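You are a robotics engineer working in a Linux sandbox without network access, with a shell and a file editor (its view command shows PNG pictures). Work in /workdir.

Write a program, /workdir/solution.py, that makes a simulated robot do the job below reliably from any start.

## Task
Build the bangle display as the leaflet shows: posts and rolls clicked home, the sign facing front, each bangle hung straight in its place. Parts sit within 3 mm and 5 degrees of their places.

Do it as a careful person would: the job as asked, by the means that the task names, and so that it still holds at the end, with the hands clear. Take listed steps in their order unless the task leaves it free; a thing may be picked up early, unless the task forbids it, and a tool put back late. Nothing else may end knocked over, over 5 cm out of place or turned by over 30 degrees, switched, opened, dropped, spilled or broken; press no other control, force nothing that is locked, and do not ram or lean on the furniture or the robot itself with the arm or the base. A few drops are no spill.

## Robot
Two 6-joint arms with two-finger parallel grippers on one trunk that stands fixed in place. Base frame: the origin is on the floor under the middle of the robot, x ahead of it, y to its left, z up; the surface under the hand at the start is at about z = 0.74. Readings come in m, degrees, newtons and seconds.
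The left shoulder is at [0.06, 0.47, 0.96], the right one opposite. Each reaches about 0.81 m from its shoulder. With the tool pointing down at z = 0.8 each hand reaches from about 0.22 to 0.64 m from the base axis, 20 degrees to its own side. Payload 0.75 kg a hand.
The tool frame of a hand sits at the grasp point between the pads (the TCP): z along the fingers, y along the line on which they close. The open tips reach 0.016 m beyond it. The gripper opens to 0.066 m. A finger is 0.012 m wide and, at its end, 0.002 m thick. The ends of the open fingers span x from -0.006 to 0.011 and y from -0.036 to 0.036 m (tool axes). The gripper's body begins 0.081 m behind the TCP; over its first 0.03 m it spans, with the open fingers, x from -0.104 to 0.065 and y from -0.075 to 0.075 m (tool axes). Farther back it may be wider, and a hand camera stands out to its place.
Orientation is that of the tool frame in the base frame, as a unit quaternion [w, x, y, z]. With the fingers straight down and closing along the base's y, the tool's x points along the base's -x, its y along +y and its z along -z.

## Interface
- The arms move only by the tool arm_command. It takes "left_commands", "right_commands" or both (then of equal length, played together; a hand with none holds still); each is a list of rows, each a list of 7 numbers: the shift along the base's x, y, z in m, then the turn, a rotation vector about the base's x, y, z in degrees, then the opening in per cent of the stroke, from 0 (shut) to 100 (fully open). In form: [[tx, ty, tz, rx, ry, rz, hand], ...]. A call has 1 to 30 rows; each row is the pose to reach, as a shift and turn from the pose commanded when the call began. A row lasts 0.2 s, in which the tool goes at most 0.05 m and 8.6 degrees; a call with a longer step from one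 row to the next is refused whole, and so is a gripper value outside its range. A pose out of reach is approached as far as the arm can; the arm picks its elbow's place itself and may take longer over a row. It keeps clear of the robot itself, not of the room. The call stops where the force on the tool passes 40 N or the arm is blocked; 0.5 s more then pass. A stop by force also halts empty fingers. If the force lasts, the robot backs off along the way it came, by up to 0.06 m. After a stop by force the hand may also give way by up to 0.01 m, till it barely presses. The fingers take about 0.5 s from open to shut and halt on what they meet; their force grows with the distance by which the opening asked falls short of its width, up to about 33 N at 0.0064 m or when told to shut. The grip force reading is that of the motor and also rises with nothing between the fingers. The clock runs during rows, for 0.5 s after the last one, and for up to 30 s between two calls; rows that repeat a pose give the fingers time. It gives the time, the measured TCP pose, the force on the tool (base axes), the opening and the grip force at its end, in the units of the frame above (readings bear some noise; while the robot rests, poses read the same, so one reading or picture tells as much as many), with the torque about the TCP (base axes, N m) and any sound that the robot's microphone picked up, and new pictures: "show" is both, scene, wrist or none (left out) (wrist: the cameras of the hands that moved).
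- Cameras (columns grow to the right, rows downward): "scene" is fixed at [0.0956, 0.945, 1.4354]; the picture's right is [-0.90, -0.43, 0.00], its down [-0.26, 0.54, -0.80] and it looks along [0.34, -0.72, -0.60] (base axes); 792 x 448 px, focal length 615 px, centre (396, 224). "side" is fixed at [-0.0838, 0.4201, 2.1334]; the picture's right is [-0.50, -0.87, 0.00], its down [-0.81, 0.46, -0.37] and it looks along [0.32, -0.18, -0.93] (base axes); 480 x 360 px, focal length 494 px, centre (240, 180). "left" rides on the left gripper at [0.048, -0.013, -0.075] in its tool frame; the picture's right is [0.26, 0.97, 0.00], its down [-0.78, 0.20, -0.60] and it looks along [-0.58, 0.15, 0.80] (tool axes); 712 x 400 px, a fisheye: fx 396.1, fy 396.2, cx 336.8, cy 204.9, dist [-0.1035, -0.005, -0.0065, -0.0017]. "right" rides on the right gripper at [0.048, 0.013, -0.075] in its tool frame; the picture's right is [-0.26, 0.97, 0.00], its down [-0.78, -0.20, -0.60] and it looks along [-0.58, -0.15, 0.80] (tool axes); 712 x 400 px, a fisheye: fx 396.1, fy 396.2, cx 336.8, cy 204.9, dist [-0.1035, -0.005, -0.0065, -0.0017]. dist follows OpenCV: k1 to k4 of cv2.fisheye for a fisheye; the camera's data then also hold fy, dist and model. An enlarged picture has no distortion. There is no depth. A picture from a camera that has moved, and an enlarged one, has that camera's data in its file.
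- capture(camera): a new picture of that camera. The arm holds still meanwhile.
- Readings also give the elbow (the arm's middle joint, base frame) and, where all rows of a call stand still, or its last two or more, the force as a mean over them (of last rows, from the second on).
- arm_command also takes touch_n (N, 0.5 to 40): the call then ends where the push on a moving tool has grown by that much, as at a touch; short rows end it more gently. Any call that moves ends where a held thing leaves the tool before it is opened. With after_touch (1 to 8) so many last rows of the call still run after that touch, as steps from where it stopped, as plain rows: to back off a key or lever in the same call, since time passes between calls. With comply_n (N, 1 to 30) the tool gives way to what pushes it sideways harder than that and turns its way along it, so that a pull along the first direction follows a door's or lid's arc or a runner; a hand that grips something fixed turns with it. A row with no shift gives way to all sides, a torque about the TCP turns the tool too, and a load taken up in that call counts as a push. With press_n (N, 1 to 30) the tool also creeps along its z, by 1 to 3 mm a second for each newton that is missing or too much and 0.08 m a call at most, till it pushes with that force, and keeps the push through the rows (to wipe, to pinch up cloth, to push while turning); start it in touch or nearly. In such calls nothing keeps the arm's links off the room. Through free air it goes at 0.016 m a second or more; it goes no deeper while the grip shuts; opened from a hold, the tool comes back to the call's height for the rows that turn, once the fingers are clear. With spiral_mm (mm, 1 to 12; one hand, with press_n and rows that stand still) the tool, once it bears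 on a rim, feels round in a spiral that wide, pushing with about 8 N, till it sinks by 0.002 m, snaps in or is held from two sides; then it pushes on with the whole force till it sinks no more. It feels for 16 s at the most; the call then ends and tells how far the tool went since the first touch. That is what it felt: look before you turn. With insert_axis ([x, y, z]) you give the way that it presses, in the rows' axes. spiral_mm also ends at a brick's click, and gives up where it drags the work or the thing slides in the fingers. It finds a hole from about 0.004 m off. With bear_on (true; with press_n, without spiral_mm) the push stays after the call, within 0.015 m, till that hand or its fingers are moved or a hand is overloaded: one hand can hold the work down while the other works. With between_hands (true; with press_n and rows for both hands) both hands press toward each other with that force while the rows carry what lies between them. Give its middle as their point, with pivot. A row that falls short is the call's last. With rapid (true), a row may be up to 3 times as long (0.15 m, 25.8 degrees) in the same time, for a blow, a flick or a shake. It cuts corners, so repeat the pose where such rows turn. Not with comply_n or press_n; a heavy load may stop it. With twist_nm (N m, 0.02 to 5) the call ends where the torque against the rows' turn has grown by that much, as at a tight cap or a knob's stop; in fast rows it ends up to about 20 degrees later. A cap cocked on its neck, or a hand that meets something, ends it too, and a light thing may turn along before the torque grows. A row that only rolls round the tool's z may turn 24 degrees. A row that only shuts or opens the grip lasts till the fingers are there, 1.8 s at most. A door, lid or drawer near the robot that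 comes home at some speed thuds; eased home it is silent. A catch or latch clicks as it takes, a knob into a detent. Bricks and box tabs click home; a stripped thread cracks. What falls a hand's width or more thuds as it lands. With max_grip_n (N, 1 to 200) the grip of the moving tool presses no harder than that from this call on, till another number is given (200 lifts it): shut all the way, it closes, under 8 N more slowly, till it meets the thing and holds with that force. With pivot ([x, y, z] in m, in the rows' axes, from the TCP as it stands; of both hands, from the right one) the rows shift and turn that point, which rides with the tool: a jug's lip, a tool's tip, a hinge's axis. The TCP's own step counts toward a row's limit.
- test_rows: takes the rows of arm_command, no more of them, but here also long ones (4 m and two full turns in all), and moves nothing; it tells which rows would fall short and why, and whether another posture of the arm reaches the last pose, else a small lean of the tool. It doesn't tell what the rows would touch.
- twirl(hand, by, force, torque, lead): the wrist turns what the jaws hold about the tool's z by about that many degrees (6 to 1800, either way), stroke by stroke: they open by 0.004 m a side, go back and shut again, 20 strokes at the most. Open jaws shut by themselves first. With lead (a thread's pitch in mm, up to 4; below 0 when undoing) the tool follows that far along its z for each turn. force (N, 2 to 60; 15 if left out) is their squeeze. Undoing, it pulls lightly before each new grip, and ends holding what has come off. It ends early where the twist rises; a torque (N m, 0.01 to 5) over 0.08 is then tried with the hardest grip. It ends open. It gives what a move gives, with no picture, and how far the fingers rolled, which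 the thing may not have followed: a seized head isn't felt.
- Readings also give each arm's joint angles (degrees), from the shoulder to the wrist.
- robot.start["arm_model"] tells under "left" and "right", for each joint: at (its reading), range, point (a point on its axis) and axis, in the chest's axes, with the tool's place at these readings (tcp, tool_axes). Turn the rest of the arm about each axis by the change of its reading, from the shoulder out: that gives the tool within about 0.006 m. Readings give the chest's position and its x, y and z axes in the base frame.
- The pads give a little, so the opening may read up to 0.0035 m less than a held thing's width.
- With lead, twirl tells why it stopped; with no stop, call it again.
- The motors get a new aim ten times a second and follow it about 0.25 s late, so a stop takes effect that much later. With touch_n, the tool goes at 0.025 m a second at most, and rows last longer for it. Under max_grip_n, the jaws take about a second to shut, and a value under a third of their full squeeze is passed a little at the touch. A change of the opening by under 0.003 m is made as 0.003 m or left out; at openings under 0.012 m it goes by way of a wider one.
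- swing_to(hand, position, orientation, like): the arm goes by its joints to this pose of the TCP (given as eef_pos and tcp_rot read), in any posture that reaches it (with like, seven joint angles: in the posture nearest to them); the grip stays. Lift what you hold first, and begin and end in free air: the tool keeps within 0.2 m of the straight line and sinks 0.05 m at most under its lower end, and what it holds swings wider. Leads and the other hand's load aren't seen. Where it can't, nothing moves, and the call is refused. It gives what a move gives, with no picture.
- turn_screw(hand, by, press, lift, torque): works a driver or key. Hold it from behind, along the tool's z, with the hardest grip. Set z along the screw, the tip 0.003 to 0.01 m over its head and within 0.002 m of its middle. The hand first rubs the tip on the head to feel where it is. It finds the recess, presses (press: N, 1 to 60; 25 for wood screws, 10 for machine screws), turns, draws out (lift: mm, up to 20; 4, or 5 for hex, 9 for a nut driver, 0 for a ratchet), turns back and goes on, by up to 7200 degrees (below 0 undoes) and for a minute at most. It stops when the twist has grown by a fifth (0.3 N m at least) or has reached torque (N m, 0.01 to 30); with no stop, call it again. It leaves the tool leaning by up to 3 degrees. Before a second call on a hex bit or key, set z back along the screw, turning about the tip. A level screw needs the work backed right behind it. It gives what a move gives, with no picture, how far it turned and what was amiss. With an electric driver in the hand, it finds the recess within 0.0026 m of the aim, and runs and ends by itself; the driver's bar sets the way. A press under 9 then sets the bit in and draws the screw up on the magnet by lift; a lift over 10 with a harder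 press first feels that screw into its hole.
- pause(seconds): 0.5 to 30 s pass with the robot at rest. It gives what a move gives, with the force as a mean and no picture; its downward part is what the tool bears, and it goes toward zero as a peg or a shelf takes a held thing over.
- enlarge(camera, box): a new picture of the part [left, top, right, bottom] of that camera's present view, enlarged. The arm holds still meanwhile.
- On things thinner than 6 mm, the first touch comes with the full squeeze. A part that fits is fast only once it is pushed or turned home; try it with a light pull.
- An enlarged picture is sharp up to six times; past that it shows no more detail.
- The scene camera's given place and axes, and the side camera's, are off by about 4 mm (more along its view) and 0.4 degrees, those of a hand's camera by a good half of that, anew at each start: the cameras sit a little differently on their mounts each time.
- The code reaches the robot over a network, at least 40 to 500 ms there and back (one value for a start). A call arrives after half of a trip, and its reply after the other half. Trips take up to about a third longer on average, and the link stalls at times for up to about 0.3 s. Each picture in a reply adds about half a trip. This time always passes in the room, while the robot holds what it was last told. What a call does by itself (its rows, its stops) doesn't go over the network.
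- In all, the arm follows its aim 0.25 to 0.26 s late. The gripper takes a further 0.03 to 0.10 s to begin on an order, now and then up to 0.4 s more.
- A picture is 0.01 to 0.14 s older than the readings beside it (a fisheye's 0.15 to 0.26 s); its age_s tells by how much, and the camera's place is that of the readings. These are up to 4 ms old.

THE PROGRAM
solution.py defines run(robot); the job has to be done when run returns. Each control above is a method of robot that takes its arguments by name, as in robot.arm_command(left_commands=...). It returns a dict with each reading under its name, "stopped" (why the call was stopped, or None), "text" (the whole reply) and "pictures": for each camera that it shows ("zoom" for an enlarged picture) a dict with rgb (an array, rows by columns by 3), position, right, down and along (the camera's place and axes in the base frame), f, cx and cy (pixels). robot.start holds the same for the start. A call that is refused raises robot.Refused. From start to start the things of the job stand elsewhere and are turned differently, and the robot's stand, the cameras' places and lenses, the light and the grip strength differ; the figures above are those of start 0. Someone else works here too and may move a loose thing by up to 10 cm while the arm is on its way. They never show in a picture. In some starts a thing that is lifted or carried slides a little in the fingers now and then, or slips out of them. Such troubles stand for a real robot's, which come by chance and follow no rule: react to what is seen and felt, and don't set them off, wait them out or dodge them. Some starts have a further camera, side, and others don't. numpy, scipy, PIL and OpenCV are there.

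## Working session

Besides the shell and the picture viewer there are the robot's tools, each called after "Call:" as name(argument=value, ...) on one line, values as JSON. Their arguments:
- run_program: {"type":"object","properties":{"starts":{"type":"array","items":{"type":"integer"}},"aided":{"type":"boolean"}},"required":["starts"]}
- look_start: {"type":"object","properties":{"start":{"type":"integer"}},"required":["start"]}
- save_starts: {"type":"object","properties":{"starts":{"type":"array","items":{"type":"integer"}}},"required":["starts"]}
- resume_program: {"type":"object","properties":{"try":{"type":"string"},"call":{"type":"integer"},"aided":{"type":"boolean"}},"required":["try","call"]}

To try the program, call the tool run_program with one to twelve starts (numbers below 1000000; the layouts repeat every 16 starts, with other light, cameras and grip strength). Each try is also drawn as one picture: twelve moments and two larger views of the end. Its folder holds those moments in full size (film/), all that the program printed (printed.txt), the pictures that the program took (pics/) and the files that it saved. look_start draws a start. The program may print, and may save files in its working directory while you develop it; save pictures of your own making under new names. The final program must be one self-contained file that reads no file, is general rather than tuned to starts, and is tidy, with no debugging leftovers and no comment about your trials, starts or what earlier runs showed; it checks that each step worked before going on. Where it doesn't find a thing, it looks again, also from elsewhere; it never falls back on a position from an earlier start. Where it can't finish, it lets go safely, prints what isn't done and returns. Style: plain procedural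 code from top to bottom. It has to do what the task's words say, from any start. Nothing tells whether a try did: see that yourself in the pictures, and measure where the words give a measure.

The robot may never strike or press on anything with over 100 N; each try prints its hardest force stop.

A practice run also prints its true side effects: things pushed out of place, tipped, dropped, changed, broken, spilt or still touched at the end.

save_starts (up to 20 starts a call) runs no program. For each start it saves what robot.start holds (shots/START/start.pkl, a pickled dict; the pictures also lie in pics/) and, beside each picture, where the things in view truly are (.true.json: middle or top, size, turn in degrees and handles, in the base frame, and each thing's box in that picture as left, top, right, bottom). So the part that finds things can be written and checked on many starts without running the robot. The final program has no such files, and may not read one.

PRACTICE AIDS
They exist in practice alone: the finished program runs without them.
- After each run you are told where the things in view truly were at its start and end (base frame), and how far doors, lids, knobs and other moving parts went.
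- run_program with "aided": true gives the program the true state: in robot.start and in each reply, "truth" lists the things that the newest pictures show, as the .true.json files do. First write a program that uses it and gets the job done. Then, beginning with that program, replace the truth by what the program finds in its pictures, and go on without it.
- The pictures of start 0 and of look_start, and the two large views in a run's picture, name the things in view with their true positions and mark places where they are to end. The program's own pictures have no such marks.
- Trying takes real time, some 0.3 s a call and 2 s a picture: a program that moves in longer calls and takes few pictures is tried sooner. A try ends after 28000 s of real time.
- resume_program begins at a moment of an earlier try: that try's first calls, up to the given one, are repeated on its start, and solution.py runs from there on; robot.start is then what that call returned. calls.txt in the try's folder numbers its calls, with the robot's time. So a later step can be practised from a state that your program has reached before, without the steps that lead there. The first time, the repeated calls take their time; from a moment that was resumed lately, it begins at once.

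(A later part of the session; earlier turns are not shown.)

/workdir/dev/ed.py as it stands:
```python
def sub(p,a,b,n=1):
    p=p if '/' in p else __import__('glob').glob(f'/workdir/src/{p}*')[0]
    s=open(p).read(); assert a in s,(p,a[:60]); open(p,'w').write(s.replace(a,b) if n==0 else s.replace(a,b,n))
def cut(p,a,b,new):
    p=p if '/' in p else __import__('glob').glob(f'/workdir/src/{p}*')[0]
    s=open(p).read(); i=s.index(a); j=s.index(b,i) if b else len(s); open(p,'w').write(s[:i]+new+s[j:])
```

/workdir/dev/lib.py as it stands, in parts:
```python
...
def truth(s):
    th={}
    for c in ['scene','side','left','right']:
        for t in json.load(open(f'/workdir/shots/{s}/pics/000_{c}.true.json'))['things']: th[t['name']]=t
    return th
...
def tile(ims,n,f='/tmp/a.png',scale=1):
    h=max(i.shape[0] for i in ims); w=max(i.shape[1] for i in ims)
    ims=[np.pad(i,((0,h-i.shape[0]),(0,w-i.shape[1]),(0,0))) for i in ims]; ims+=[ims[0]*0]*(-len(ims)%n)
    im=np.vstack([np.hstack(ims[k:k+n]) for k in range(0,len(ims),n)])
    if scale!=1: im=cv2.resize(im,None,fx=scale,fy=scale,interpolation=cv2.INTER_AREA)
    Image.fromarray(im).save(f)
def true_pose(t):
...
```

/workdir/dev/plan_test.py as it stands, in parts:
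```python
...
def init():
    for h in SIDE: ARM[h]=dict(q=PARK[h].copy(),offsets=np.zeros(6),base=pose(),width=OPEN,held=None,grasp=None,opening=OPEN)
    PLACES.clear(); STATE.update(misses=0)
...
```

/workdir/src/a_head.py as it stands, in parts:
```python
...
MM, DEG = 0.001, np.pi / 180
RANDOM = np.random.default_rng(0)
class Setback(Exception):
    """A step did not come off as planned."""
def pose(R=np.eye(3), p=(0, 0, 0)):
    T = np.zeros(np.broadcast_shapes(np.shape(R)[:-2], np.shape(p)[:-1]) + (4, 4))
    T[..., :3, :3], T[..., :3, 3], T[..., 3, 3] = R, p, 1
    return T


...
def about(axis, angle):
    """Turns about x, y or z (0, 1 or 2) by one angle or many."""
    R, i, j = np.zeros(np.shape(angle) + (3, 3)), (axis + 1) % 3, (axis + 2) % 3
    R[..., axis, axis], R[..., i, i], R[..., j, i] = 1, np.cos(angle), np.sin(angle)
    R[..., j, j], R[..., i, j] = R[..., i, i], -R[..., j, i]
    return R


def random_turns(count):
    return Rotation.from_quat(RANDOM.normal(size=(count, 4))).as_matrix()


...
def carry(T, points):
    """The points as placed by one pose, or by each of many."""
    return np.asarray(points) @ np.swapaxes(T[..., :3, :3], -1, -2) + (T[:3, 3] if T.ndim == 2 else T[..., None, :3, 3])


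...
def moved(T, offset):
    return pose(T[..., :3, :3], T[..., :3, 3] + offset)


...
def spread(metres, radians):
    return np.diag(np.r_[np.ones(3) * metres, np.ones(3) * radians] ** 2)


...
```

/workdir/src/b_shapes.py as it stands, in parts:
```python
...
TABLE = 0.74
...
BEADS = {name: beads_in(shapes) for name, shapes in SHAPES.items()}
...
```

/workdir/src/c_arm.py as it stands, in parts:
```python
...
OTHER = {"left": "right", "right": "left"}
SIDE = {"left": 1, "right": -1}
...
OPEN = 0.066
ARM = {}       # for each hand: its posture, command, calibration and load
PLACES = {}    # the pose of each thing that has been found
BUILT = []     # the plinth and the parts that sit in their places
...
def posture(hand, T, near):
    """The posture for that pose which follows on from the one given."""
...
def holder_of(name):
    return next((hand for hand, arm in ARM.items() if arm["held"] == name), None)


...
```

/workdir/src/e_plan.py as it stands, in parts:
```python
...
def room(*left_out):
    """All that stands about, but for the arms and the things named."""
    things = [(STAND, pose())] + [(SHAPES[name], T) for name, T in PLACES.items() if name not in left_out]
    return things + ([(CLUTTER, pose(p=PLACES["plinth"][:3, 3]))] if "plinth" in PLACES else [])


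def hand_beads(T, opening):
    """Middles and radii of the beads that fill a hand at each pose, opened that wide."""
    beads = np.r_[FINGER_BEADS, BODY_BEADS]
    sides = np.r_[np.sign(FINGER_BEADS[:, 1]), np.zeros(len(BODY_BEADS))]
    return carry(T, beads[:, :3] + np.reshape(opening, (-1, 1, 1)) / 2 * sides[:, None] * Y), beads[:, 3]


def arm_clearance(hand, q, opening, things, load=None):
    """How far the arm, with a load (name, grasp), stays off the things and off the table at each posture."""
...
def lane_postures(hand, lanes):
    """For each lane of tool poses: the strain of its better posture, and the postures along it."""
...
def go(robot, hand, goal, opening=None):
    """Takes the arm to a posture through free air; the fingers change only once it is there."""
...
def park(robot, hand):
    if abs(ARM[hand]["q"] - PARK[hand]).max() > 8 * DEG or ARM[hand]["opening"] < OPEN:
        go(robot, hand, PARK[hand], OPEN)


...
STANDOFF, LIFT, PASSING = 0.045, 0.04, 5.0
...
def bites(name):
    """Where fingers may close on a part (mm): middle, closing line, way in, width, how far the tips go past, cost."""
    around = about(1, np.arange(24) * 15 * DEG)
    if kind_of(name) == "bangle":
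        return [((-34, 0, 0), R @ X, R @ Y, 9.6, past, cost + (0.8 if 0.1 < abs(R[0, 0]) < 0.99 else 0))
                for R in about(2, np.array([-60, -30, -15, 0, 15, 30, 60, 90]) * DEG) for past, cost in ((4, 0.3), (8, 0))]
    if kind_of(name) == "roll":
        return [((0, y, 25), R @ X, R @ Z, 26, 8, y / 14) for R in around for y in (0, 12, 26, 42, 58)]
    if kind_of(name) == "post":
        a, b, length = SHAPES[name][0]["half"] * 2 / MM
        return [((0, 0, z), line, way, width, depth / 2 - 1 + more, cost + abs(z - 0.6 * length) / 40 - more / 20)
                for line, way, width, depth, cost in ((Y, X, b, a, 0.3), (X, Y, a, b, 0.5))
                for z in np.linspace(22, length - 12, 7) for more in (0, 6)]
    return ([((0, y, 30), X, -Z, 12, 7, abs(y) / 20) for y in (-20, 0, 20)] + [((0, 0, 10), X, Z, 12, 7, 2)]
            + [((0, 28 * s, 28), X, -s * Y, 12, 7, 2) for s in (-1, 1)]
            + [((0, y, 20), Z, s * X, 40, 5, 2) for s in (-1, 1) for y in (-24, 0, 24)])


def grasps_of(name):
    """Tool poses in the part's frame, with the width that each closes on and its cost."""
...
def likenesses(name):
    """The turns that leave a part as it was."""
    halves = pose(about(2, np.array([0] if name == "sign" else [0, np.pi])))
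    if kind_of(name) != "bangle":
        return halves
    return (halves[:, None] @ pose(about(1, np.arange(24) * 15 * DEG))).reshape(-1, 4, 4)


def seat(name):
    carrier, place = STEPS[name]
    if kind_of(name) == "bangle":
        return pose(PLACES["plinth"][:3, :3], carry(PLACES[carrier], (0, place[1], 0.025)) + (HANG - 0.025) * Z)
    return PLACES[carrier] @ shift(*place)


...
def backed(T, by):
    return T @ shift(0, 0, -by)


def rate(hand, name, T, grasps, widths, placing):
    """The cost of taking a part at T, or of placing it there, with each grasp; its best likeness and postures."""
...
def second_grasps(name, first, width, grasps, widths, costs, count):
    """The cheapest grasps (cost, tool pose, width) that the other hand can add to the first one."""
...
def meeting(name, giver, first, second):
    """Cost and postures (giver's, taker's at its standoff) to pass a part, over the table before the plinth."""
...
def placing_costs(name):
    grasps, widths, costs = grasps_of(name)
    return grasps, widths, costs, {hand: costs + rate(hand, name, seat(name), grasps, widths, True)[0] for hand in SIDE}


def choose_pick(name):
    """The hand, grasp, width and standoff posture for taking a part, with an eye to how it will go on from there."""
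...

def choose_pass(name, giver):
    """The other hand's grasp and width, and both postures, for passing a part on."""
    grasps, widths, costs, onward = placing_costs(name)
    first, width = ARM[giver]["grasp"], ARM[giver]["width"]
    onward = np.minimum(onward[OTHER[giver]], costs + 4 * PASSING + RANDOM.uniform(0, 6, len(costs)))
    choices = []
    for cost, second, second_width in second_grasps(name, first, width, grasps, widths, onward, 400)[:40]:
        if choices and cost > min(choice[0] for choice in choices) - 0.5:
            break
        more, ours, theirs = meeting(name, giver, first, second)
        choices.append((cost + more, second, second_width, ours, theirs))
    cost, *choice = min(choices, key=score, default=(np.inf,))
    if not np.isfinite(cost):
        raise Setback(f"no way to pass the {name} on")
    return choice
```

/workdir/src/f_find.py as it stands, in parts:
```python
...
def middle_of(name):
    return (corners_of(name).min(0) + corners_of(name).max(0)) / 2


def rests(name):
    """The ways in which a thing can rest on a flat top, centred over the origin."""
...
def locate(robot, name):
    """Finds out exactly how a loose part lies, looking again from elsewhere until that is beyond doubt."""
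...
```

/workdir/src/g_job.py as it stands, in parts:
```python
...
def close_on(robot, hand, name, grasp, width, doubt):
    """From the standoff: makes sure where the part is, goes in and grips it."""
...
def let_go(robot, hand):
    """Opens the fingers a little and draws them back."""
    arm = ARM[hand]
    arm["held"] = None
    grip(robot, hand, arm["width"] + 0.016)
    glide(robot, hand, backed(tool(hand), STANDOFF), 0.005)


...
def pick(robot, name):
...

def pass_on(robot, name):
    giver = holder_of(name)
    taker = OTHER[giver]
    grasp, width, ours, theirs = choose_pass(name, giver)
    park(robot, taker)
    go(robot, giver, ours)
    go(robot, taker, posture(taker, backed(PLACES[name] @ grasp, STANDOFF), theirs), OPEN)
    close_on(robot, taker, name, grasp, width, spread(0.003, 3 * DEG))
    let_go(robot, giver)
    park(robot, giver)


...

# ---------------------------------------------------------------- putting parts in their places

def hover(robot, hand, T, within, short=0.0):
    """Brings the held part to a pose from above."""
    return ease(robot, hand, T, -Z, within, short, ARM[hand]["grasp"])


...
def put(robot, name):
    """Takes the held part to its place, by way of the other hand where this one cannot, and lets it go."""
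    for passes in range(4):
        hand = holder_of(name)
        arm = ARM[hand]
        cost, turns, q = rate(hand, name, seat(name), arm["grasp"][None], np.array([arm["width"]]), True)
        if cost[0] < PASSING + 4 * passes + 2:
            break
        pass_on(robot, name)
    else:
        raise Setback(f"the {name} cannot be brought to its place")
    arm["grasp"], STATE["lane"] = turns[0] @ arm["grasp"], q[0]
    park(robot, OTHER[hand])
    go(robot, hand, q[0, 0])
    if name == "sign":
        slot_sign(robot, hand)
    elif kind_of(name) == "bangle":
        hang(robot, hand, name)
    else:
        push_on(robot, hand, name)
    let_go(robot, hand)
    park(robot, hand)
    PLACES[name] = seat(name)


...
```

```bash
cd /workdir && cat dev/hooks.py dev/plan_test.py dev/lg dev/res dev/lib.py dev/tr.py
```

```text
# ---- development hooks (not part of the final file)
import pickle, time, traceback, functools, os, copy
np.set_printoptions(suppress=True, linewidth=220, precision=2)
DEV = dict(n=0, log=[], t=0.0, truth={}, pic=0, fits=[], shots=[], depth=0)
def dlog(*a): DEV['log'].append(f"{DEV['n']:3d} " + ' ' * DEV['depth'] + ' '.join(map(str, a)))
def tw(A, B):
    t = twist_between(A, B); return f"{t[:3]*1e3}mm {t[3:]/DEG}deg"
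class Spy:
    def __init__(s, robot): s.r = robot; s.start = robot.start; s.Refused = robot.Refused
    def __getattr__(s, name):
        def f(**kw):
            r = getattr(s.r, name)(**kw); DEV['n'] += 1
            for t in r.get('truth') or []: DEV['truth'][t['name']] = t
            if 'time_s' in r: DEV['t'] = r['time_s']; DEV['fits'].append((DEV['n'], name, kw, {k: v for k, v in r.items() if k not in ('pictures', 'text')}, {h: {k: copy.copy(v) for k, v in a.items()} for h, a in ARM.items()}))
            extra = [l for l in r['text'].split('\n') if not l.startswith(('left', 'right', 'time_s', 'chest', 'stops so')) and name not in ('capture', 'enlarge') and l.strip()]
            if extra or r.get('stopped'): dlog('   >>', name, (r.get('stopped') or '')[:110], [e for e in extra if not e.startswith('stopped')])
            return r
        return f
def wrap(name, after=None, before=None):
    f = globals()[name]
    @functools.wraps(f)
    def g(*a, **k):
        if before: before(*a, **k)
        r = f(*a, **k)
        if after: after(r, *a, **k)
        return r
    globals()[name] = g
def section(name):
    f = globals()[name]
    def g(*a, **k):
        dlog(name, *[x for x in a if isinstance(x, str)], f"t={DEV['t']:.0f}"); DEV['depth'] += 1
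        try: return f(*a, **k)
        except Setback as e:
            if not getattr(e, 'told', 0): dlog('SETBACK', e); e.told = 1
            raise
        finally: DEV['depth'] -= 1
    globals()[name] = g
def overlay(tag, pictures, group, others):
    ims = []
    for c in pictures:
        im = c['rgb'].copy(); im[c['free'] < .5] = im[c['free'] < .5] // 2 + 20
        for g, col in (([(SHAPES[n], PLACES[n]) for n in BUILT if n in PLACES], (0, 255, 255)), (group, (255, 0, 0))):
            f = edge_profiles(c, g, others + c['screens'] if g is group else group + c['screens'], 2) if g else None
            if f:
                for u in f[1]: cv2.circle(im, (int(round(u[0])), int(round(u[1]))), 1, col, -1)
        ims.append(cv2.copyMakeBorder(im, 0, 712 - im.shape[0], 0, 712 - im.shape[1], 0) if len(pictures) > 1 else im)
    DEV['pic'] += 1; fn = f"o{DEV['n']:03d}_{DEV['pic']:03d}_{tag.replace(' ', '_')}.jpg"
    cv2.imwrite(fn, np.hstack(ims)[..., ::-1], [1, 85]); return fn
def a_refine(r, name, pictures, T, doubt):
    if DEV.get('quiet'): return
    dlog('refine', name, len(pictures), f'{r[0]:.2f}', tw(T, r[1]), overlay(name, pictures, [(SHAPES[name], r[1])], room(name))[:8])
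def b_anchor(p): DEV['a'] = (camera(p['hand'], p['q']), PLACES['plinth'])
def a_sighting(r, *a): DEV['share'] = r[1]
def a_anchor(r, p):
    if DEV['share'] > 0 and (not r or np.linalg.norm(twist_between(DEV['a'][0], p['T'])[:3]) > .004 or DEV['share'] < .7): dlog('anchor', p['hand'], r, f"{DEV['share']:.2f}", tw(DEV['a'][0], p['T']), '' if r else overlay('anchor', [p], [], [])[:8])
def state(hand):
    a = ARM[hand]; n = a['held']
    return (f"part-seat {tw(seat(n), PLACES[n])} " if n else '') + f"F{a['force']} w{a['width']*1e3:.1f}"
def a_bear(r, robot, hand, q, poses, forces, grasp): dlog('bear', np.ravel(forces)[-1], len(poses), state(hand) if ARM[hand]['held'] else tw(poses[-1], tool(hand) @ inverse(grasp)) + state(hand))
def b_ease(*a, **k): DEV['e0'] = DEV['n']
def a_ease(r, robot, hand, T, way, within, short=0, grasp=pose()): dlog('ease', DEV['n'] - DEV['e0'], tw(T, tool(hand) @ inverse(grasp)), 'trim', ARM[hand]['trim'] / DEG)
def a_grip(r, robot, hand, o): dlog('grip', hand, f'{o*1e3:.0f} -> {ARM[hand]["width"]*1e3:.1f}', DEV['fits'][-1][3][hand + '_grip_force']) if o < .06 else 0
def a_pick(r, name):
    T = PLACES[name] @ r[1]; dlog('choice', r[0], 'z', T[:3, 2], 'y', T[:3, 1], 'at', (r[1][:3, 3] * 1e3).round(), (r[3] / DEG).round())
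def a_go(r, robot, hand, goal, opening=None):
    e = (ARM[hand]['q'] - goal) / DEG
    if abs(e).max() > 2.5: dlog('go off', hand, e, (goal / DEG).round())
def a_swing(r, robot, hand, q): dlog('swing', hand)
def a_observe(r, robot, name, *a):
    t = DEV['truth'].get({'sign': 'name sign'}.get(name, name))
    dlog('observed', name, tw(seat(name), PLACES[name]), 'truth', t and (t['centre'], t['yaw'], t['tilt']))
def a_survey(r, robot):
    for n, T in PLACES.items():
        if STATE['part'] not in (None, n): continue
        t = DEV['truth'].get({'sign': 'name sign', 'plinth': 'marble plinth'}.get(n, n)); c = carry(T, (corners_of(n).min(0) + corners_of(n).max(0)) / 2)
        dlog('found', n, (c * 1e3).round(), t and ((c - t['centre']) * 1e3).round())
    for h, a in ARM.items() if STATE['part'] is None else []: dlog(h, a['offsets'] / DEG, tw(pose(p=SHOULDER[h]), a['base'] @ pose(p=SHOULDER[h])))
def slim(v): return {j: (w.astype(np.uint8) if j == 'free' else w) for j, w in v.items() if j not in ('lab', 'tone', 'layers', 'screens', 'rgb')} if isinstance(v, dict) and 'rgb' in v else v
def snapshot(*a, **k):
    import gzip
    pickle.dump((DEV['n'], ARM, PLACES, BUILT, {k: slim(v) for k, v in STATE.items()}), gzip.open(f"state{DEV['n']:03d}.pkl", 'wb', 1))
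def restore(f):
    import gzip
    try: n, A, P, B, S = pickle.load(gzip.open(f))
    except OSError: n, A, P, B, S = pickle.load(open(f, 'rb'))
    DEV['n'] = n
    for d, e in ((ARM, A), (PLACES, P), (STATE, S)): d.clear(); d.update(e)
    BUILT[:] = B
    for k, v in dict(part=None, snaps=len(set(B) & set(FITS))).items(): STATE.setdefault(k, v)
    for v in STATE.values():
        if isinstance(v, dict) and 'free' in v: v['free'] = v['free'].astype(np.float32)
def a_look(r, robot, hand, points=None):
    import gzip
    pickle.dump((dict(slim(r), rgb=r['rgb']), ARM, PLACES, BUILT, {k: v for k, v in STATE.items() if not (isinstance(v, dict) and 'free' in v)}), gzip.open(f"look{DEV['n']:03d}.pkl", 'wb', 1)); DEV['last'] = r
def b_locate(robot, name): pass
def a_locate(r, robot, name):
    DEV['quiet'] = 0; T = PLACES[name]; t = DEV['truth'].get({'sign': 'name sign'}.get(name, name)); c = carry(T, (corners_of(name).min(0) + corners_of(name).max(0)) / 2)
    dlog('located', name, (c * 1e3).round(), 'err', t and ((c - t['centre']) * 1e3).round(), 'z', T[:3, 2], overlay(name, [DEV['last']], [(SHAPES[name], T)], room(name))[:8])
wrap('look', a_look); wrap('locate', a_locate, b_locate)
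wrap('refine_widely', a_refine); wrap('sighting', a_sighting); wrap('anchor', a_anchor, b_anchor); wrap('bear', a_bear)
wrap('ease', a_ease, b_ease); wrap('grip', a_grip); wrap('choose_pick', a_pick); wrap('go', a_go); wrap('swing', a_swing); wrap('observe', a_observe); wrap('survey', a_survey)
for _n in ('build_in', 'pick', 'put', 'pass_on', 'push_on', 'slot_sign', 'hang', 'free_hands', 'check_all', 'press_home'): wrap(_n, None, snapshot)
for _n in ('survey', 'build_in', 'locate', 'pick', 'pass_on', 'put', 'let_go', 'free_hands', 'press_home', 'set_down', 'check_all'):
    if _n in globals(): section(_n)
_run = run
def run(robot):
    t0 = time.time()
    try: (globals().get('experiment') or _run)(Spy(robot))
    except Exception: dlog(' | '.join(l.strip() for l in traceback.format_exc().split('\n') if (l.startswith('  File') and not l.endswith(' g')) or not l.startswith(' ')).replace('File "solution.py", line ', ''))
    finally:
        dlog(f"end t={DEV['t']:.0f} real {time.time()-t0:.0f} cpu {time.process_time():.0f}", BUILT); pickle.dump(DEV['fits'], open('replies.pkl', 'wb')); open('log.txt', 'w').write('\n'.join(DEV['log']) + '\n')
exec(open('dev/lib.py').read())
import time
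def init():
    for h in SIDE: ARM[h]=dict(q=PARK[h].copy(),offsets=np.zeros(6),base=pose(),width=OPEN,held=None,grasp=None,opening=OPEN)
    PLACES.clear(); STATE.update(misses=0)
if __name__=='__main__':
  for s in map(int,sys.argv[1:]):
    init(); th=truth(s)
    for n,t in th.items():
        if n=='leaflet': PLACES[n]=pose(turn(Z*(t['yaw']+90)*DEG),np.array(t['centre'])*[1,1,0]+Z*.74); continue
        m={'marble plinth':'plinth','name sign':'sign'}.get(n,n); Ts=true_pose(t); PLACES[m]=Ts[0]
        if 'post' in n: PLACES[m]=max(Ts,key=lambda T:T[1,2]*(1 if 'short' in n else -1))
    print('== start',s,PLACES['plinth'][:2,3])
    for n in STEPS:
        t0=time.time(); txt=''
        try:
            h,g,w,q=choose_pick(n); T=PLACES[n]@g; txt=f'pick {h[0]} z{T[:3,2]} q{(q/DEG).round().astype(int)} at{(g[:3,3]*1e3).round()}'; ARM[h].update(grasp=g,width=w)
            for k in range(3):
                c,tu,q=rate(h,n,seat(n),g[None],np.array([w]),True)
                if np.isfinite(c[0]) and c[0]<6: break
                g,w,qa,qb=choose_pass(n,h); ARM[h]['width']=OPEN; h=OTHER[h]; ARM[h].update(grasp=g,width=w); txt+=f' PASS({c[0]:.1f})'
            T=seat(n)@tu[0]@g; txt+=f' | place {h[0]} c{c[0]:.1f} z{T[:3,2]} y{T[:3,1]} at{((T[:3,3]-seat(n)[:3,3])*1e3).round()} q{(q[0]/DEG).round().astype(int)}'; ARM[h]['width']=OPEN
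        except Setback as e: txt+=' FAIL '+str(e)
        PLACES[n]=seat(n); print(n[:7].ljust(7),txt.replace('  ',' '),'%.1fs'%(time.time()-t0))
#!/bin/bash
# dev/lg RUN_START FROM TO [grep -v pattern]
awk -v a=$2 -v b=$3 '$1>=a && $1<=b' /workdir/runs/$1*/log.txt | grep -Ev "${4:-zzzz}" | sed 's/  */ /g; s/\[ /[/g; s/ \]/]/g' | cut -c1-${W:-170}
#!/bin/bash
# dev/res RUN CALL 'python body'
cd /workdir
f=$(ls -d runs/$1*/state$(printf %03d $2).pkl)
printf "def experiment(robot):\n    restore('/workdir/$f')\n" > /tmp/exp.py
echo "$3" | sed 's/^/    /' >> /tmp/exp.py
dev/mk /tmp/exp.py; dirname $f
import sys,glob,json,pickle
for f in sorted(glob.glob('/workdir/src/*.py')): exec(compile(open(f).read(),f,'exec'))
from PIL import Image
np.set_printoptions(suppress=True,linewidth=200,precision=2)
def campose(c): return pose(Rotation.from_matrix(np.array([c['right'],c['down'],c['along']]).T).as_matrix(),c['position'])
def rd(r,h):
    w,x,y,z=r[h+'_tcp_rot']; return pose(Rotation.from_quat([x,y,z,w]).as_matrix(),r[h+'_eef_pos'])
def loadpic(f):
    c=json.load(open(f[:-4]+'.json')); c['rgb']=cv2.imread(f)[...,::-1].copy(); c['T']=campose(c); prepare(c); c['free']=np.ones(c['rgb'].shape[:2],np.float32); c['screens']=[]; return c
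def truth(s):
    th={}
    for c in ['scene','side','left','right']:
        for t in json.load(open(f'/workdir/shots/{s}/pics/000_{c}.true.json'))['things']: th[t['name']]=t
    return th
def draw(im,c,group,col=(255,0,0),k=1,others=[]):
    f=edge_profiles(c,group,others,2)
    if f:
      for u in (f[1]+.5)*k-.5:
        x,y=int(round(u[0])),int(round(u[1]))
        if 0<=x<im.shape[1]-1 and 0<=y<im.shape[0]-1: im[y:y+1+(k>1),x:x+1+(k>1)]=col
def finger_free(c,Ttool,w,grow=7):
    m=np.zeros(c['rgb'].shape[:2],np.uint8)
    for s in fingers(w):
        P=(s['a'][:,None]+np.linspace(0,1,6)[:,None]*(s['b']-s['a'])[:,None]).reshape(-1,3)
        cv2.fillConvexPoly(m,cv2.convexHull(project(c,carry(Ttool,P)).clip(-2000,2000).astype(np.int32)),1)
    if 'dist' in c:
        yy,xx=np.mgrid[:m.shape[0],:m.shape[1]]; m[np.hypot(xx-c['cx'],yy-c['cy'])>365]=1
    return 1-cv2.dilate(m,np.ones((2*grow+1,)*2)).astype(np.float32)
def tile(ims,n,f='/tmp/a.png',scale=1):
    h=max(i.shape[0] for i in ims); w=max(i.shape[1] for i in ims)
    ims=[np.pad(i,((0,h-i.shape[0]),(0,w-i.shape[1]),(0,0))) for i in ims]; ims+=[ims[0]*0]*(-len(ims)%n)
    im=np.vstack([np.hstack(ims[k:k+n]) for k in range(0,len(ims),n)])
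    if scale!=1: im=cv2.resize(im,None,fx=scale,fy=scale,interpolation=cv2.INTER_AREA)
    Image.fromarray(im).save(f)
def true_pose(t):
    n=t['name']; c=np.array(t['centre']); Rz=lambda a:turn(Z*a*DEG); y=t['yaw']
    if 'bangle' in n: return [pose(turn(X*np.pi/2),c)]
    if 'plinth' in n: return [pose(Rz(y+90),c-Z*.012)]
    if 'sign' in n: return [pose(Rz(y+90),c-Z*.02)]
    if 'post' in n:
        R=Rz(y+90)@turn(Y*np.pi/2); return [pose(Q,c-Q[:,2]*t['size'][2]/2) for Q in (R,Rz(180)@R)]
    R=Rz(y+90); Rs=[R] if t['tilt']<40 else [R@turn(Y*s*t['tilt']*DEG) for s in(1,-1)]
    return [pose(Q,c-Q[:,2]*.019) for Q in Rs]
import gzip
def loadlook(run,n):
    f=glob.glob(f'/workdir/runs/{run}*/look{n:03d}.pkl')[0]
    c,A,P,B,S=pickle.load(gzip.open(f))
    for d,e in ((ARM,A),(PLACES,P),(STATE,S)): d.clear(); d.update(e)
    BUILT[:]=B; c['free']=c['free'].astype(np.float32); c['screens']=arm_things(OTHER[c['hand']]); prepare(c,S.get((c['hand'],'table'))); return c
def loadstate(run,n):
    _,A,P,B,S=pickle.load(gzip.open(glob.glob(f'/workdir/runs/{run}*/state{n:03d}.pkl')[0]))
    for d,e in ((ARM,A),(PLACES,P),(STATE,S)): d.clear(); d.update(e)
    BUILT[:]=B
    for v in STATE.values():
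        if isinstance(v,dict) and 'free' in v: v['free']=v['free'].astype(np.float32)
import sys,glob,pickle,json,re,os
run=glob.glob(f'/workdir/runs/{sys.argv[1]}*')[0]; names=sys.argv[2].split(',')
fs=sorted(glob.glob(run+'/pics/*.true.json')); print(len(fs))
R=pickle.load(open(run+'/replies.pkl','rb')); last={}
for n,name,kw,r,_ in R:
    for t in r.get('truth') or []:
        if any(k in t['name'] for k in names):
            v=(t['centre'],t['yaw'],t['tilt'])
            if v!=last.get(t['name']): print(n,t['name'],*v); last[t['name']]=v
```

```bash
cd /workdir && sed -i 's/q{(q\[0\]\/DEG)/q{(q[0,0]\/DEG)/; s/PLACES.clear(); STATE.update(misses=0)/PLACES.clear(); STATE.update(misses=0); BUILT[:]=["plinth"]/; s/PLACES\[n\]=seat(n); print/PLACES[n]=seat(n); BUILT.append(n); print/' dev/plan_test.py && timeout 550 python3 dev/plan_test.py 0 11 12 2 2>&1 | sed 's/  */ /g' | cut -c1-230
```

```text
== start 0 [0.46 0.15]
sign pick l z[ 0.03 0.24 -0.97] q[-43 23 109 13 58 46] at[ 0. -6. 39.] | place l c0.6 z[ 0. 0.24 -0.97] y[1. 0. 0.] at[ 0. -6. 39.] q[-48 39 76 10 76 39] 0.1s
short p pick l z[ 0.02 -0.47 -0.88] q[ -5 23 121 -45 42 -62] at[-9. 0. 59.] | place l c0.4 z[ 0.88 0. -0.47] y[0. 1. 0.] at[-9. 0. 59.] q[-59 28 115 -83 -50 42] 0.2s
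tall po pick r z[ 0.1 0.22 -0.97] q[ 45 31 98 8 38 -25] at[-10. 0. 86.] PASS(inf) | place l c0.4 z[ 0.97 -0. -0.24] y[-0. -1. 0.] at[ -4. 0. 128.] q[ -53 29 108 -71 -55 -138] 0.5s
black r pick l z[ 0.17 0.28 -0.95] q[-21 26 108 27 45 39] at[-7. 32. 27.] | place l c0.1 z[ 0.94 -0.24 -0.25] y[-0.26 0. -0.97] at[-7. 32. 27.] q[-53 18 132 -49 -53 -71] 0.8s
cream r pick r z[ 0.21 0.85 -0.48] q[ 20 45 98 -82 -47 8] at[ -4. -32. 33.] | place r c1.1 z[ 0.28 0.83 -0.48] y[-0.87 0. -0.5 ] at[ -4. -32. 33.] q[ 48 50 42 38 35 -79] 0.6s
blue ba pick l z[-0.21 0.12 -0.97] q[-34 16 126 -1 52 -3] at[ 23. 12. -26.] PASS(inf) | place r c0.0 z[ 0.53 0.84 -0.11] y[-0.84 0.5 -0.22] at[-38. -7. -4.] q[ 56 45 104 -2 -52 -12] 2.8s
orange pick l z[-0.12 -0.45 -0.88] q[-52 35 97 -39 37 -98] at[35. 11. -1.] | place l c1.8 z[ 0.45 -0.88 -0.12] y[0.26 0. 0.97] at[-19. 11. -30.] q[ -6 40 135 58 -80 72] 1.4s
green b pick l z[-0.23 0.06 -0.97] q[-14 22 115 0 56 1] at[-2. 12. 35.] PASS(inf) | place r c0.1 z[ 0.87 0.5 -0. ] y[-0.5 0.87 0. ] at[-40. -4. 4.] q[ 61 43 89 42 -51 -30] 2.7s
pink ba pick l z[-0. -0.47 -0.88] q[ -63 46 75 -21 35 -138] at[ 34. 11. -10.] | place l c1.7 z[ 0.45 -0.88 0.12] y[-0.26 0. 0.97] at[ -1. 11. -35.] q[ -5 40 118 58 -85 85] 1.3s
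== start 11 [0.6 0.05]
sign pick l z[ 0.17 -0.65 -0.74] q[-31 30 111 -79 28 -67] at[ 0. 31. 36.] | place l c2.4 z[ 0. -0.67 -0.74] y[-1. 0. 0.] at[ 0. 31. 36.] q[-28 53 59 -46 56 -95] 0.1s
short p pick l z[-0.12 -0.45 -0.88] q[-15 49 70 -31 65 -76] at[-9. 0. 68.] | place l c1.1 z[ 0.88 0. -0.47] y[0. 1. 0.] at[-9. 0. 68.] q[ -51 52 65 76 45 -101] 0.1s
tall po pick r z[-0. -0. -1.] q[ 31 48 64 0 68 -53] at[-8. 0. 84.] PASS(inf) | place l c1.9 z[ 0.97 -0. -0.24] y[0. 1. 0.] at[ -9. 0. 159.] q[-47 55 49 -96 -46 84] 0.2s
black r pick l z[ 0.61 -0.4 -0.69] q[-12 49 75 -56 19 146] at[-7. 24. 32.] | place l c0.6 z[ 0.69 -0.24 -0.69] y[0.71 0. 0.71] at[-7. 24. 32.] q[-42 38 71 34 31 30] 0.4s
cream r pick r z[ 0.49 0.42 -0.76] q[20 50 69 32 26 84] at[ -3. -34. 31.] PASS(inf) | place l c0.3 z[ 0.53 -0.67 -0.53] y[-0.71 -0. -0.71] at[-3. 36. 28.] q[-27 42 56 -41 33 -74] 0.8s
blue ba pick l z[ 0.17 -0.17 -0.97] q[-42 27 106 -2 33 5] at[-23. 13. 25.] PASS(inf) | place r c0.0 z[ 0.84 0.49 -0.24] y[-0.5 0.87 0. ] at[-41. -4. 6.] q[ 45 43 96 24 -37 -16] 1.5s
orange pick l z[ 0.58 -0.33 -0.74] q[-62 48 78 53 27 -74] at[ 11. 14. -33.] | place l c0.9 z[ 0.65 -0.74 -0.17] y[-0.26 -0. -0.97] at[-16. 14. -31.] q[ -22 47 103 34 -54 -118] 0.8s
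green b pick l z[-0.23 0.06 -0.97] q[-14 40 82 0 72 1] at[-2. 12. 35.] PASS(inf) | place r c0.1 z[ 0.87 0.5 -0. ] y[-0.5 0.87 0. ] at[-40. -4. 4.] q[ 40 45 84 15 -40 -12] 1.2s
pink ba pick r z[-0.21 -0.12 -0.97] q[27 43 76 -1 75 -2] at[23. 12. 26.] PASS(inf) | place l c0.0 z[ 0.87 -0.5 -0. ] y[ 0.5 0.87 -0. ] at[-40. 4. 4.] q[-29 38 100 1 -48 -1] 1.5s
== start 12 [0.6 0.05]
sign pick r z[ 0.14 0.2 -0.97] q[54 44 68 0 53 0] at[ 0. -2. 40.] PASS(inf) PASS(inf) PASS(inf) | place l cinf z[-0.88 0.47 0. ] y[0. 0. 1.] at[ 13. -27. 20.] q[0 0 0 0 0 0] 0.3s
short p pick l z[ 0.23 -0.41 -0.88] q[-12 36 94 -36 36 75] at[-12. 0. 61.] | place l c1.1 z[ 0.88 0. -0.47] y[ 0. -1. 0.] at[-12. 0. 61.] q[-51 52 66 77 45 77] 0.1s
tall po pick r z[ 0. -0. -1.] q[ 28 47 67 0 66 -70] at[ -8. 0. 105.] PASS(inf) | place l c1.9 z[ 0.97 -0. -0.24] y[0. 1. 0.] at[ -9. 0. 159.] q[-47 55 49 -96 -46 84] 0.2s
black r pick l z[ 0.47 -0.28 -0.84] q[ -8 44 78 -25 30 -71] at[-4. 32. 32.] | place l c0.3 z[ 0.49 -0.24 -0.84] y[-0.87 -0. -0.5 ] at[-4. 32. 32.] q[ -39 43 57 9 49 -129] 0.5s
cream r pick r z[ 0.35 0.57 -0.74] q[15 45 81 56 34 95] at[ -0. -10. 30.] PASS(inf) | place l c0.3 z[ 0.53 -0.67 -0.53] y[-0.71 -0. -0.71] at[-3. 36. 28.] q[-27 42 56 -41 33 -74] 0.8s
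blue ba pick l z[-0. -0. -1.] q[-40 34 92 0 54 5] at[-21. 11. 27.] PASS(inf) | place r c0.0 z[ 0.84 0.49 -0.24] y[-0.5 0.87 -0. ] at[-41. -4. 6.] q[ 45 43 96 24 -37 -16] 1.6s
orange pick l z[ 0.58 -0.33 -0.74] q[-66 50 74 51 31 -75] at[ 11. 14. -33.] | place l c0.9 z[ 0.65 -0.74 -0.17] y[-0.26 -0. -0.97] at[-16. 14. -31.] q[ -22 47 103 34 -54 -118] 0.9s
green b pick l z[-0.21 0.12 -0.97] q[-14 50 62 4 81 15] at[-11. 12. 33.] PASS(inf) | place r c0.1 z[ 0.87 0.5 -0. ] y[-0.5 0.87 0. ] at[-40. -4. 4.] q[ 40 45 84 15 -40 -12] 1.2s
pink ba pick r z[-0. -0. -1.] q[28 32 95 0 53 -2] at[20. 11. 27.] PASS(inf) | place l c0.0 z[ 0.87 -0.5 -0. ] y[ 0.5 0.87 -0. ] at[-40. 4. 4.] q[-29 38 100 1 -48 -1] 1.5s
== start 2 [0.56 0. ]
sign pick l z[ 0.01 -0.67 -0.74] q[-41 38 93 -63 34 -82] at[ 0. 11. 36.] | place l c2.1 z[ 0. -0.67 -0.74] y[-1. 0. 0.] at[ 0. 11. 36.] q[ -36 51 61 -45 49 -101] 0.1s
short p pick l z[-0.07 -0.46 -0.88] q[-11 41 85 -34 58 -73] at[-9. 0. 78.] | place l c1.1 z[ 0.88 0. -0.47] y[0. 1. 0.] at[-9. 0. 78.] q[-58 54 60 72 52 -99] 0.2s
tall po pick r z[-0. 0.24 -0.97] q[ 10 30 101 19 48 86] at[ -9. 0. 159.] | place r c3.4 z[ 0.97 0. -0.24] y[0. 1. 0.] at[ -9. 0. 159.] q[ 54 58 44 -81 53 95] 0.1s
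black r FAIL no grasp reaches the black roll 0.6s
cream r pick r z[ 0.4 0.67 -0.62] q[10 44 91 82 37 -1] at[ -5. -34. 30.] | place r c1.4 z[ 0.62 0.47 -0.62] y[ 0.71 -0. 0.71] at[ -5. -34. 30.] q[ 40 39 57 -4 32 121] 0.5s
blue ba pick r z[ 0.58 0.33 -0.74] q[ 65 50 74 -51 30 75] at[11. 14. 33.] | place r c1.4 z[ 0.58 0.74 -0.33] y[ 0.5 -0. 0.87] at[-23. -14. -26.] q[ 31 39 109 -30 -42 130] 1.2s
orange pick l z[ 0.58 -0.33 -0.74] q[-68 51 72 50 32 -76] at[ 11. 14. -33.] | place l c0.9 z[ 0.65 -0.74 -0.17] y[-0.26 -0. -0.97] at[-16. 14. -31.] q[ -32 45 109 21 -55 -111] 1.2s
green b pick l z[-0.21 0.12 -0.97] q[-29 32 98 0 65 1] at[ 23. 12. -26.] PASS(inf) | place r c0.0 z[0.87 0.5 0. ] y[-0.5 0.87 0. ] at[-40. -4. 4.] q[ 39 36 104 11 -50 -7] 1.9s
pink ba pick r z[-0. -0. -1.] q[ 25 23 111 0 45 -5] at[20. 11. 27.] PASS(inf) | place l c0.0 z[ 0.87 -0.5 -0. ] y[ 0.5 0.87 -0. ] at[-40. 4. 4.] q[-39 36 104 -11 -50 7] 1.9s
```

```bash
cd /workdir && timeout 570 python3 dev/plan_test.py 1 3 4 5 6 7 8 9 10 13 14 15 2>&1 | sed 's/  */ /g' > /tmp/plan.txt; grep -E "==|FAIL|cinf|PASS.*PASS|c[3-9]\.|c[0-9][0-9]" /tmp/plan.txt | cut -c1-230; python3 - <<'E'
exec(open('dev/lib.py').read())
for s in (2,12):
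    for n,t in truth(s).items(): print(s,n,t['centre'],t['yaw'],t['tilt'])
E
```

```text
== start 1 [0.51 0.05]
== start 3 [0.46 0. ]
== start 4 [0.51 0.05]
== start 5 [0.46 0.05]
== start 6 [0.46 0. ]
== start 7 [0.56 0. ]
sign pick l z[ 0.18 -0.16 -0.97] q[-54 34 87 4 45 -14] at[ 0. 2. 40.] PASS(inf) PASS(inf) PASS(inf) | place r cinf z[ 0.97 -0.24 0. ] y[ 0. 0. -1.] at[-11. 31. 20.] q[0 0 0 0 0 0] 0.3s
tall po pick r z[-0.04 0.24 -0.97] q[11 43 76 16 62 84] at[ -9. 0. 159.] | place r c3.4 z[ 0.97 0. -0.24] y[0. 1. 0.] at[ -9. 0. 159.] q[ 54 58 44 -81 53 95] 0.1s
== start 8 [0.46 0. ]
== start 9 [0.51 0.05]
== start 10 [0.46 0.05]
== start 13 [0.51 0.05]
== start 14 [0.56 0. ]
tall po pick r z[-0. 0.24 -0.97] q[ 9 31 98 18 50 86] at[ -9. 0. 159.] | place r c3.4 z[ 0.97 0. -0.24] y[0. 1. 0.] at[ -9. 0. 159.] q[ 54 58 44 -81 53 95] 0.1s
== start 15 [0.46 0.05]
2 orange bangle [0.389, -0.129, 0.745] -79.0 0
2 blue bangle [0.407, 0.114, 0.745] -147.0 0
2 pink bangle [0.389, -0.278, 0.745] -94.0 0
2 green bangle [0.371, 0.26, 0.745] -82.0 0
2 name sign [0.41, -0.001, 0.76] -89.0 0
2 short post [0.515, 0.238, 0.747] 171.0 90
2 black roll [0.644, 0.195, 0.753] -104.0 88
2 tall post [0.479, -0.266, 0.748] 1.0 90
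2 cream roll [0.608, -0.194, 0.759] -68.0 0
2 marble plinth [0.555, 0.0, 0.752] -90.0 0
12 orange bangle [0.4, -0.119, 0.745] -91.0 0
12 blue bangle [0.432, 0.201, 0.745] -71.0 0
12 pink bangle [0.437, -0.234, 0.745] -69.0 0
12 green bangle [0.549, 0.4, 0.745] 36.0 0
12 name sign [0.406, 0.004, 0.76] 54.0 0
12 short post [0.566, 0.267, 0.747] -150.0 90
12 black roll [0.676, 0.301, 0.759] -94.0 0
12 tall post [0.529, -0.204, 0.748] 8.0 90
12 cream roll [0.633, -0.194, 0.759] -122.0 0
12 marble plinth [0.605, 0.05, 0.752] -90.0 0
```

```bash
cd /workdir && cat > /tmp/t.py <<'E'
import sys; sys.argv=['x']
src=open('dev/plan_test.py').read().split("if __name__")[0]; exec(src)
def setup(s):
    init(); th=truth(s)
    for n,t in th.items():
        if n=='leaflet': continue
        m={'marble plinth':'plinth','name sign':'sign'}.get(n,n); Ts=true_pose(t); PLACES[m]=Ts[0]
    return th
th=setup(2)
for n in ['sign','short post','tall post']: PLACES[n]=seat(n); BUILT.append(n)
name='black roll'
for T in true_pose(th[name]):
    PLACES[name]=T; print(T[:3,2],T[:3,3])
    grasps,widths,costs=grasps_of(name)
    at=(T@likenesses(name)[:,None]@grasps).reshape(-1,4,4); w=np.tile(widths,2)
    cost,q=lane_postures('left',np.stack([at,moved(at,.04*Z),backed(at,.045)],1))
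    live=np.flatnonzero(np.isfinite(cost))
    for op in (.022,.014,.008):
        gap,h=arm_clearance('left',q[live,0],w[live]+op,room(name))
        o=np.argsort(-h)[:6]
        print(op,[(round(h[k]*1e3,1),round(cost[live[k]],1),at[live[k],:3,2].round(2).tolist()) for k in o])
E
python3 /tmp/t.py | sed 's/np.float64//g'
```

```text
[ 0.97 -0.24  0.03] [0.63 0.2  0.75]
0.022 [((-1.6), (10.1), [0.14, -0.52, -0.84]), ((-1.6), (9.6), [0.14, -0.52, -0.84]), ((-1.6), (9.5), [0.14, -0.52, -0.84]), ((-1.7), (4.9), [0.22, -0.3, -0.93]), ((-1.7), (5.2), [0.22, -0.3, -0.93]), ((-1.8), (5.2), [0.22, -0.3, -0.93])]
0.014 [((-0.5), (10.1), [0.14, -0.52, -0.84]), ((-0.5), (9.6), [0.14, -0.52, -0.84]), ((-0.5), (9.5), [0.14, -0.52, -0.84]), ((-0.6), (4.9), [0.22, -0.3, -0.93]), ((-0.6), (5.2), [0.22, -0.3, -0.93]), ((-0.6), (5.2), [0.22, -0.3, -0.93])]
0.008 [((0.4), (10.1), [0.14, -0.52, -0.84]), ((0.4), (9.6), [0.14, -0.52, -0.84]), ((0.4), (9.5), [0.14, -0.52, -0.84]), ((0.3), (4.9), [0.22, -0.3, -0.93]), ((0.3), (5.2), [0.22, -0.3, -0.93]), ((0.3), (5.2), [0.22, -0.3, -0.93])]
[-0.97  0.24  0.03] [0.66 0.19 0.75]
0.022 [((-0.1), (10.2), [0.08, -0.5, -0.86]), ((-0.1), (9.6), [0.08, -0.5, -0.86]), ((-0.1), (9.6), [0.08, -0.5, -0.86]), ((-0.2), (5.1), [0.15, -0.29, -0.95]), ((-0.2), (5.5), [0.15, -0.29, -0.95]), ((-0.2), (6.0), [0.15, -0.29, -0.95])]
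0.014 [((0.8), (10.2), [0.08, -0.5, -0.86]), ((0.8), (9.6), [0.08, -0.5, -0.86]), ((0.8), (9.6), [0.08, -0.5, -0.86]), ((0.7), (5.1), [0.15, -0.29, -0.95]), ((0.7), (5.5), [0.15, -0.29, -0.95]), ((0.7), (6.0), [0.15, -0.29, -0.95])]
0.008 [((1.5), (10.2), [0.08, -0.5, -0.86]), ((1.5), (9.6), [0.08, -0.5, -0.86]), ((1.5), (9.6), [0.08, -0.5, -0.86]), ((1.4), (5.1), [0.15, -0.29, -0.95]), ((1.4), (5.5), [0.15, -0.29, -0.95]), ((1.4), (6.0), [0.15, -0.29, -0.95])]
```

```bash
cd /workdir && cat dev/ed.py && cat > /tmp/e.py <<'E'
exec(open('dev/ed.py').read())
sub('e','''        return [((0, y, 25), R @ X, R @ Z, 26, 8, y / 14) for R in around for y in (0, 12, 26, 42, 58)]''',
'''        return [((0, y, 25), R @ X, R @ Z, 26, past, cost + y / 14)
                for R in around for y in (0, 12, 26, 42, 58) for past, cost in ((8, 0), (4, 1.5))]''')
cut('e','def choose_pass','zzzzEND','''def choose_pass(name, giver):
    """The other hand's grasp and width, and both postures, for passing a part on; nothing where that does not help."""
    grasps, widths, _, onward = placing_costs(name)
    first, width, choices = ARM[giver]["grasp"], ARM[giver]["width"], []
    for cost, second, second_width in second_grasps(name, first, width, grasps, widths, onward[OTHER[giver]], 400)[:40]:
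        if choices and cost > min(choices, key=score)[0] - 0.5:
            break
        more, ours, theirs = meeting(name, giver, first, second)
        choices.append((cost + more, second, second_width, ours, theirs))
    cost, *choice = min(choices, key=score, default=(np.inf,))
    return choice if cost < 4 * PASSING else None


def choose_rest(name, hand):
    """The part's pose and the posture above it for laying it down where it is well taken anew."""
    arm, count = ARM[hand], 4000
    flat_turns = np.concatenate([rest @ likenesses(name) for rest, _ in rests(name)])[:, :3, :3]
    turns = np.r_[about(2, RANDOM.uniform(0, 2 * np.pi, count)) @ RANDOM.choice(flat_turns, count), random_turns(count)]
    parts = pose(turns, RANDOM.uniform((0.3, -0.36, 0), (0.56, 0.36, 0), (2 * count, 3)) - turns @ middle_of(name))
    beads, (fingers, radii) = carry(parts, BEADS[name][:, :3]), hand_beads(parts @ arm["grasp"], arm["width"] + 0.016)
    lowest = (beads[..., 2] - BEADS[name][:, 3]).min(1)
    rise = TABLE + 0.002 - np.minimum(lowest, (fingers[..., 2] - radii).min(1))
    parts = moved(parts, rise[:, None] * Z)
    T = parts @ arm["grasp"]
    cost, q = lane_postures(hand, np.stack([moved(T, LIFT * Z), T, backed(T, STANDOFF)], 1))
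    cost += 600 * (np.r_[lowest[:count], beads[count:, :, 2].max(1) + 0.01] + rise - TABLE)
    grasps, widths, costs, onward = placing_costs(name)
    choices = []
    for k in np.argsort(cost)[:600]:
        if len(choices) < 20 and np.isfinite(cost[k]):
            if arm_clearance(hand, q[k], OPEN, room(name), (name, arm["grasp"]))[0].min() > 0.024:
                anew = min((rate(each, name, parts[k], grasps, widths, False)[0] + np.minimum(onward[each], costs + PASSING)).min()
                           for each in SIDE)
                choices.append((cost[k] + min(anew, 4 * PASSING), parts[k], q[k, 0]))
    if not choices:
        raise Setback(f"no room to lay the {name} down")
    return min(choices, key=score)[1:]

''')
E
echo
```

```text
def sub(p,a,b,n=1):
    p=p if '/' in p else __import__('glob').glob(f'/workdir/src/{p}*')[0]
    s=open(p).read(); assert a in s,(p,a[:60]); open(p,'w').write(s.replace(a,b) if n==0 else s.replace(a,b,n))
def cut(p,a,b,new):
    p=p if '/' in p else __import__('glob').glob(f'/workdir/src/{p}*')[0]
    s=open(p).read(); i=s.index(a); j=s.index(b,i) if b else len(s); open(p,'w').write(s[:i]+new+s[j:])
```

```bash
cd /workdir && sed -i "s/'zzzzEND'/None/; s/costs + PASSING)).min()/costs + 2 * PASSING)).min()/" /tmp/e.py && cat >> /tmp/e.py <<'E'
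cut('g','def pass_on','# ---------------------------------------------------------------- putting','''def pass_on(robot, name, grasp, width, ours, theirs):
    giver = holder_of(name)
    taker = OTHER[giver]
    park(robot, taker)
    go(robot, giver, ours)
    go(robot, taker, posture(taker, backed(PLACES[name] @ grasp, STANDOFF), theirs), OPEN)
    close_on(robot, taker, name, grasp, width, spread(0.003, 3 * DEG))
    let_go(robot, giver)
    park(robot, giver)


def set_down(robot, name):
    hand = holder_of(name)
    park(robot, OTHER[hand])
    T, q = choose_rest(name, hand)
    go(robot, hand, q)
    hover(robot, hand, T, 0.002, 0.008)
    let_go(robot, hand)


''')
sub('g','''    """Takes the held part to its place, by way of the other hand where this one cannot, and lets it go."""
    for passes in range(4):''','''    """Takes the held part to its place and lets it go; a grasp that will not do is changed, hand to hand or on the table."""
    for changes in range(4):''')
sub('g','''        if cost[0] < PASSING + 4 * passes + 2:
            break
        pass_on(robot, name)
''','''        if cost[0] < PASSING + 4 * changes + 2:
            break
        passing = choose_pass(name, hand)
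        if passing:
            pass_on(robot, name, *passing)
        else:
            set_down(robot, name)
            locate(robot, name)
            pick(robot, name)
''')
sub('dev/plan_test.py',"g,w,qa,qb=choose_pass(n,h);","""r=choose_pass(n,h)
                if not r:
                    P,qq=choose_rest(n,h); PLACES[n]=P; txt+=f' DOWN({c[0]:.1f}) {P[:3,3]} x{P[:3,0]} z{P[:3,2]}'; ARM[h]['width']=OPEN; h,g,w,q=choose_pick(n); ARM[h].update(grasp=g,width=w); continue
                g,w,qa,qb=r;""")
E
python3 /tmp/e.py && dev/mk && timeout 570 python3 dev/plan_test.py 2 7 12 2>&1 | sed 's/  */ /g' > /tmp/plan.txt; grep -E "==|FAIL|DOWN|cinf|PASS.*PASS|c[3-9]\.|c[0-9][0-9]|black|Error" /tmp/plan.txt | cut -c1-300
```

```text
== start 2 [0.56 0. ]
tall po pick r z[-0. 0.24 -0.97] q[ 10 30 101 19 48 86] at[ -9. 0. 159.] | place r c3.4 z[ 0.97 0. -0.24] y[0. 1. 0.] at[ -9. 0. 159.] q[ 54 58 44 -81 53 95] 0.1s
black r pick l z[ 0.22 -0.3 -0.93] q[-15 55 53 -17 56 98] at[-13. 57. 22.] PASS(inf) | place r c0.8 z[ 0.19 0.67 -0.72] y[-0.97 0. -0.26] at[-3. -4. 35.] q[ 37 45 57 35 46 -76] 2.3s
== start 7 [0.56 0. ]
sign pick l z[ 0. 0. -1.] q[-53 45 66 0 69 -10] at[ 0. 4. 38.] DOWN(inf) [0.55 0.31 0.74] x[-0.33 -0.95 0. ] z[0. 0. 1.] PASS(inf) | place r c2.9 z[ 0. 0.88 -0.47] y[-1. 0. 0.] at[ 0. -36. 37.] q[ 30 50 76 -99 -50 65] 0.7s
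tall po pick r z[-0.04 0.24 -0.97] q[11 43 76 16 62 84] at[ -9. 0. 159.] | place r c3.4 z[ 0.97 0. -0.24] y[0. 1. 0.] at[ -9. 0. 159.] q[ 54 58 44 -81 53 95] 0.1s
black r pick l z[ 0.53 -0.11 -0.84] q[-28 49 67 16 33 40] at[-5. 24. 33.] | place l c0.2 z[ 0.49 -0.24 -0.84] y[0.87 0. 0.5 ] at[-5. 24. 33.] q[-47 43 56 14 51 41] 1.2s
== start 12 [0.6 0.05]
sign pick r z[ 0.14 0.2 -0.97] q[54 44 68 0 53 0] at[ 0. -2. 40.] DOWN(inf) [ 0.31 -0.03 0.74] x[-0.89 0.45 0. ] z[0. 0. 1.] PASS(inf) | place l c2.2 z[ 0. -0.83 -0.56] y[1. 0. 0.] at[ 0. 28. 40.] q[-25 53 65 -66 55 103] 0.7s
black r pick l z[ 0.47 -0.28 -0.84] q[ -9 43 78 -24 29 107] at[-5. 24. 33.] | place l c0.3 z[ 0.49 -0.24 -0.84] y[0.87 0. 0.5 ] at[-5. 24. 33.] q[-39 44 55 9 50 50] 1.0s
```

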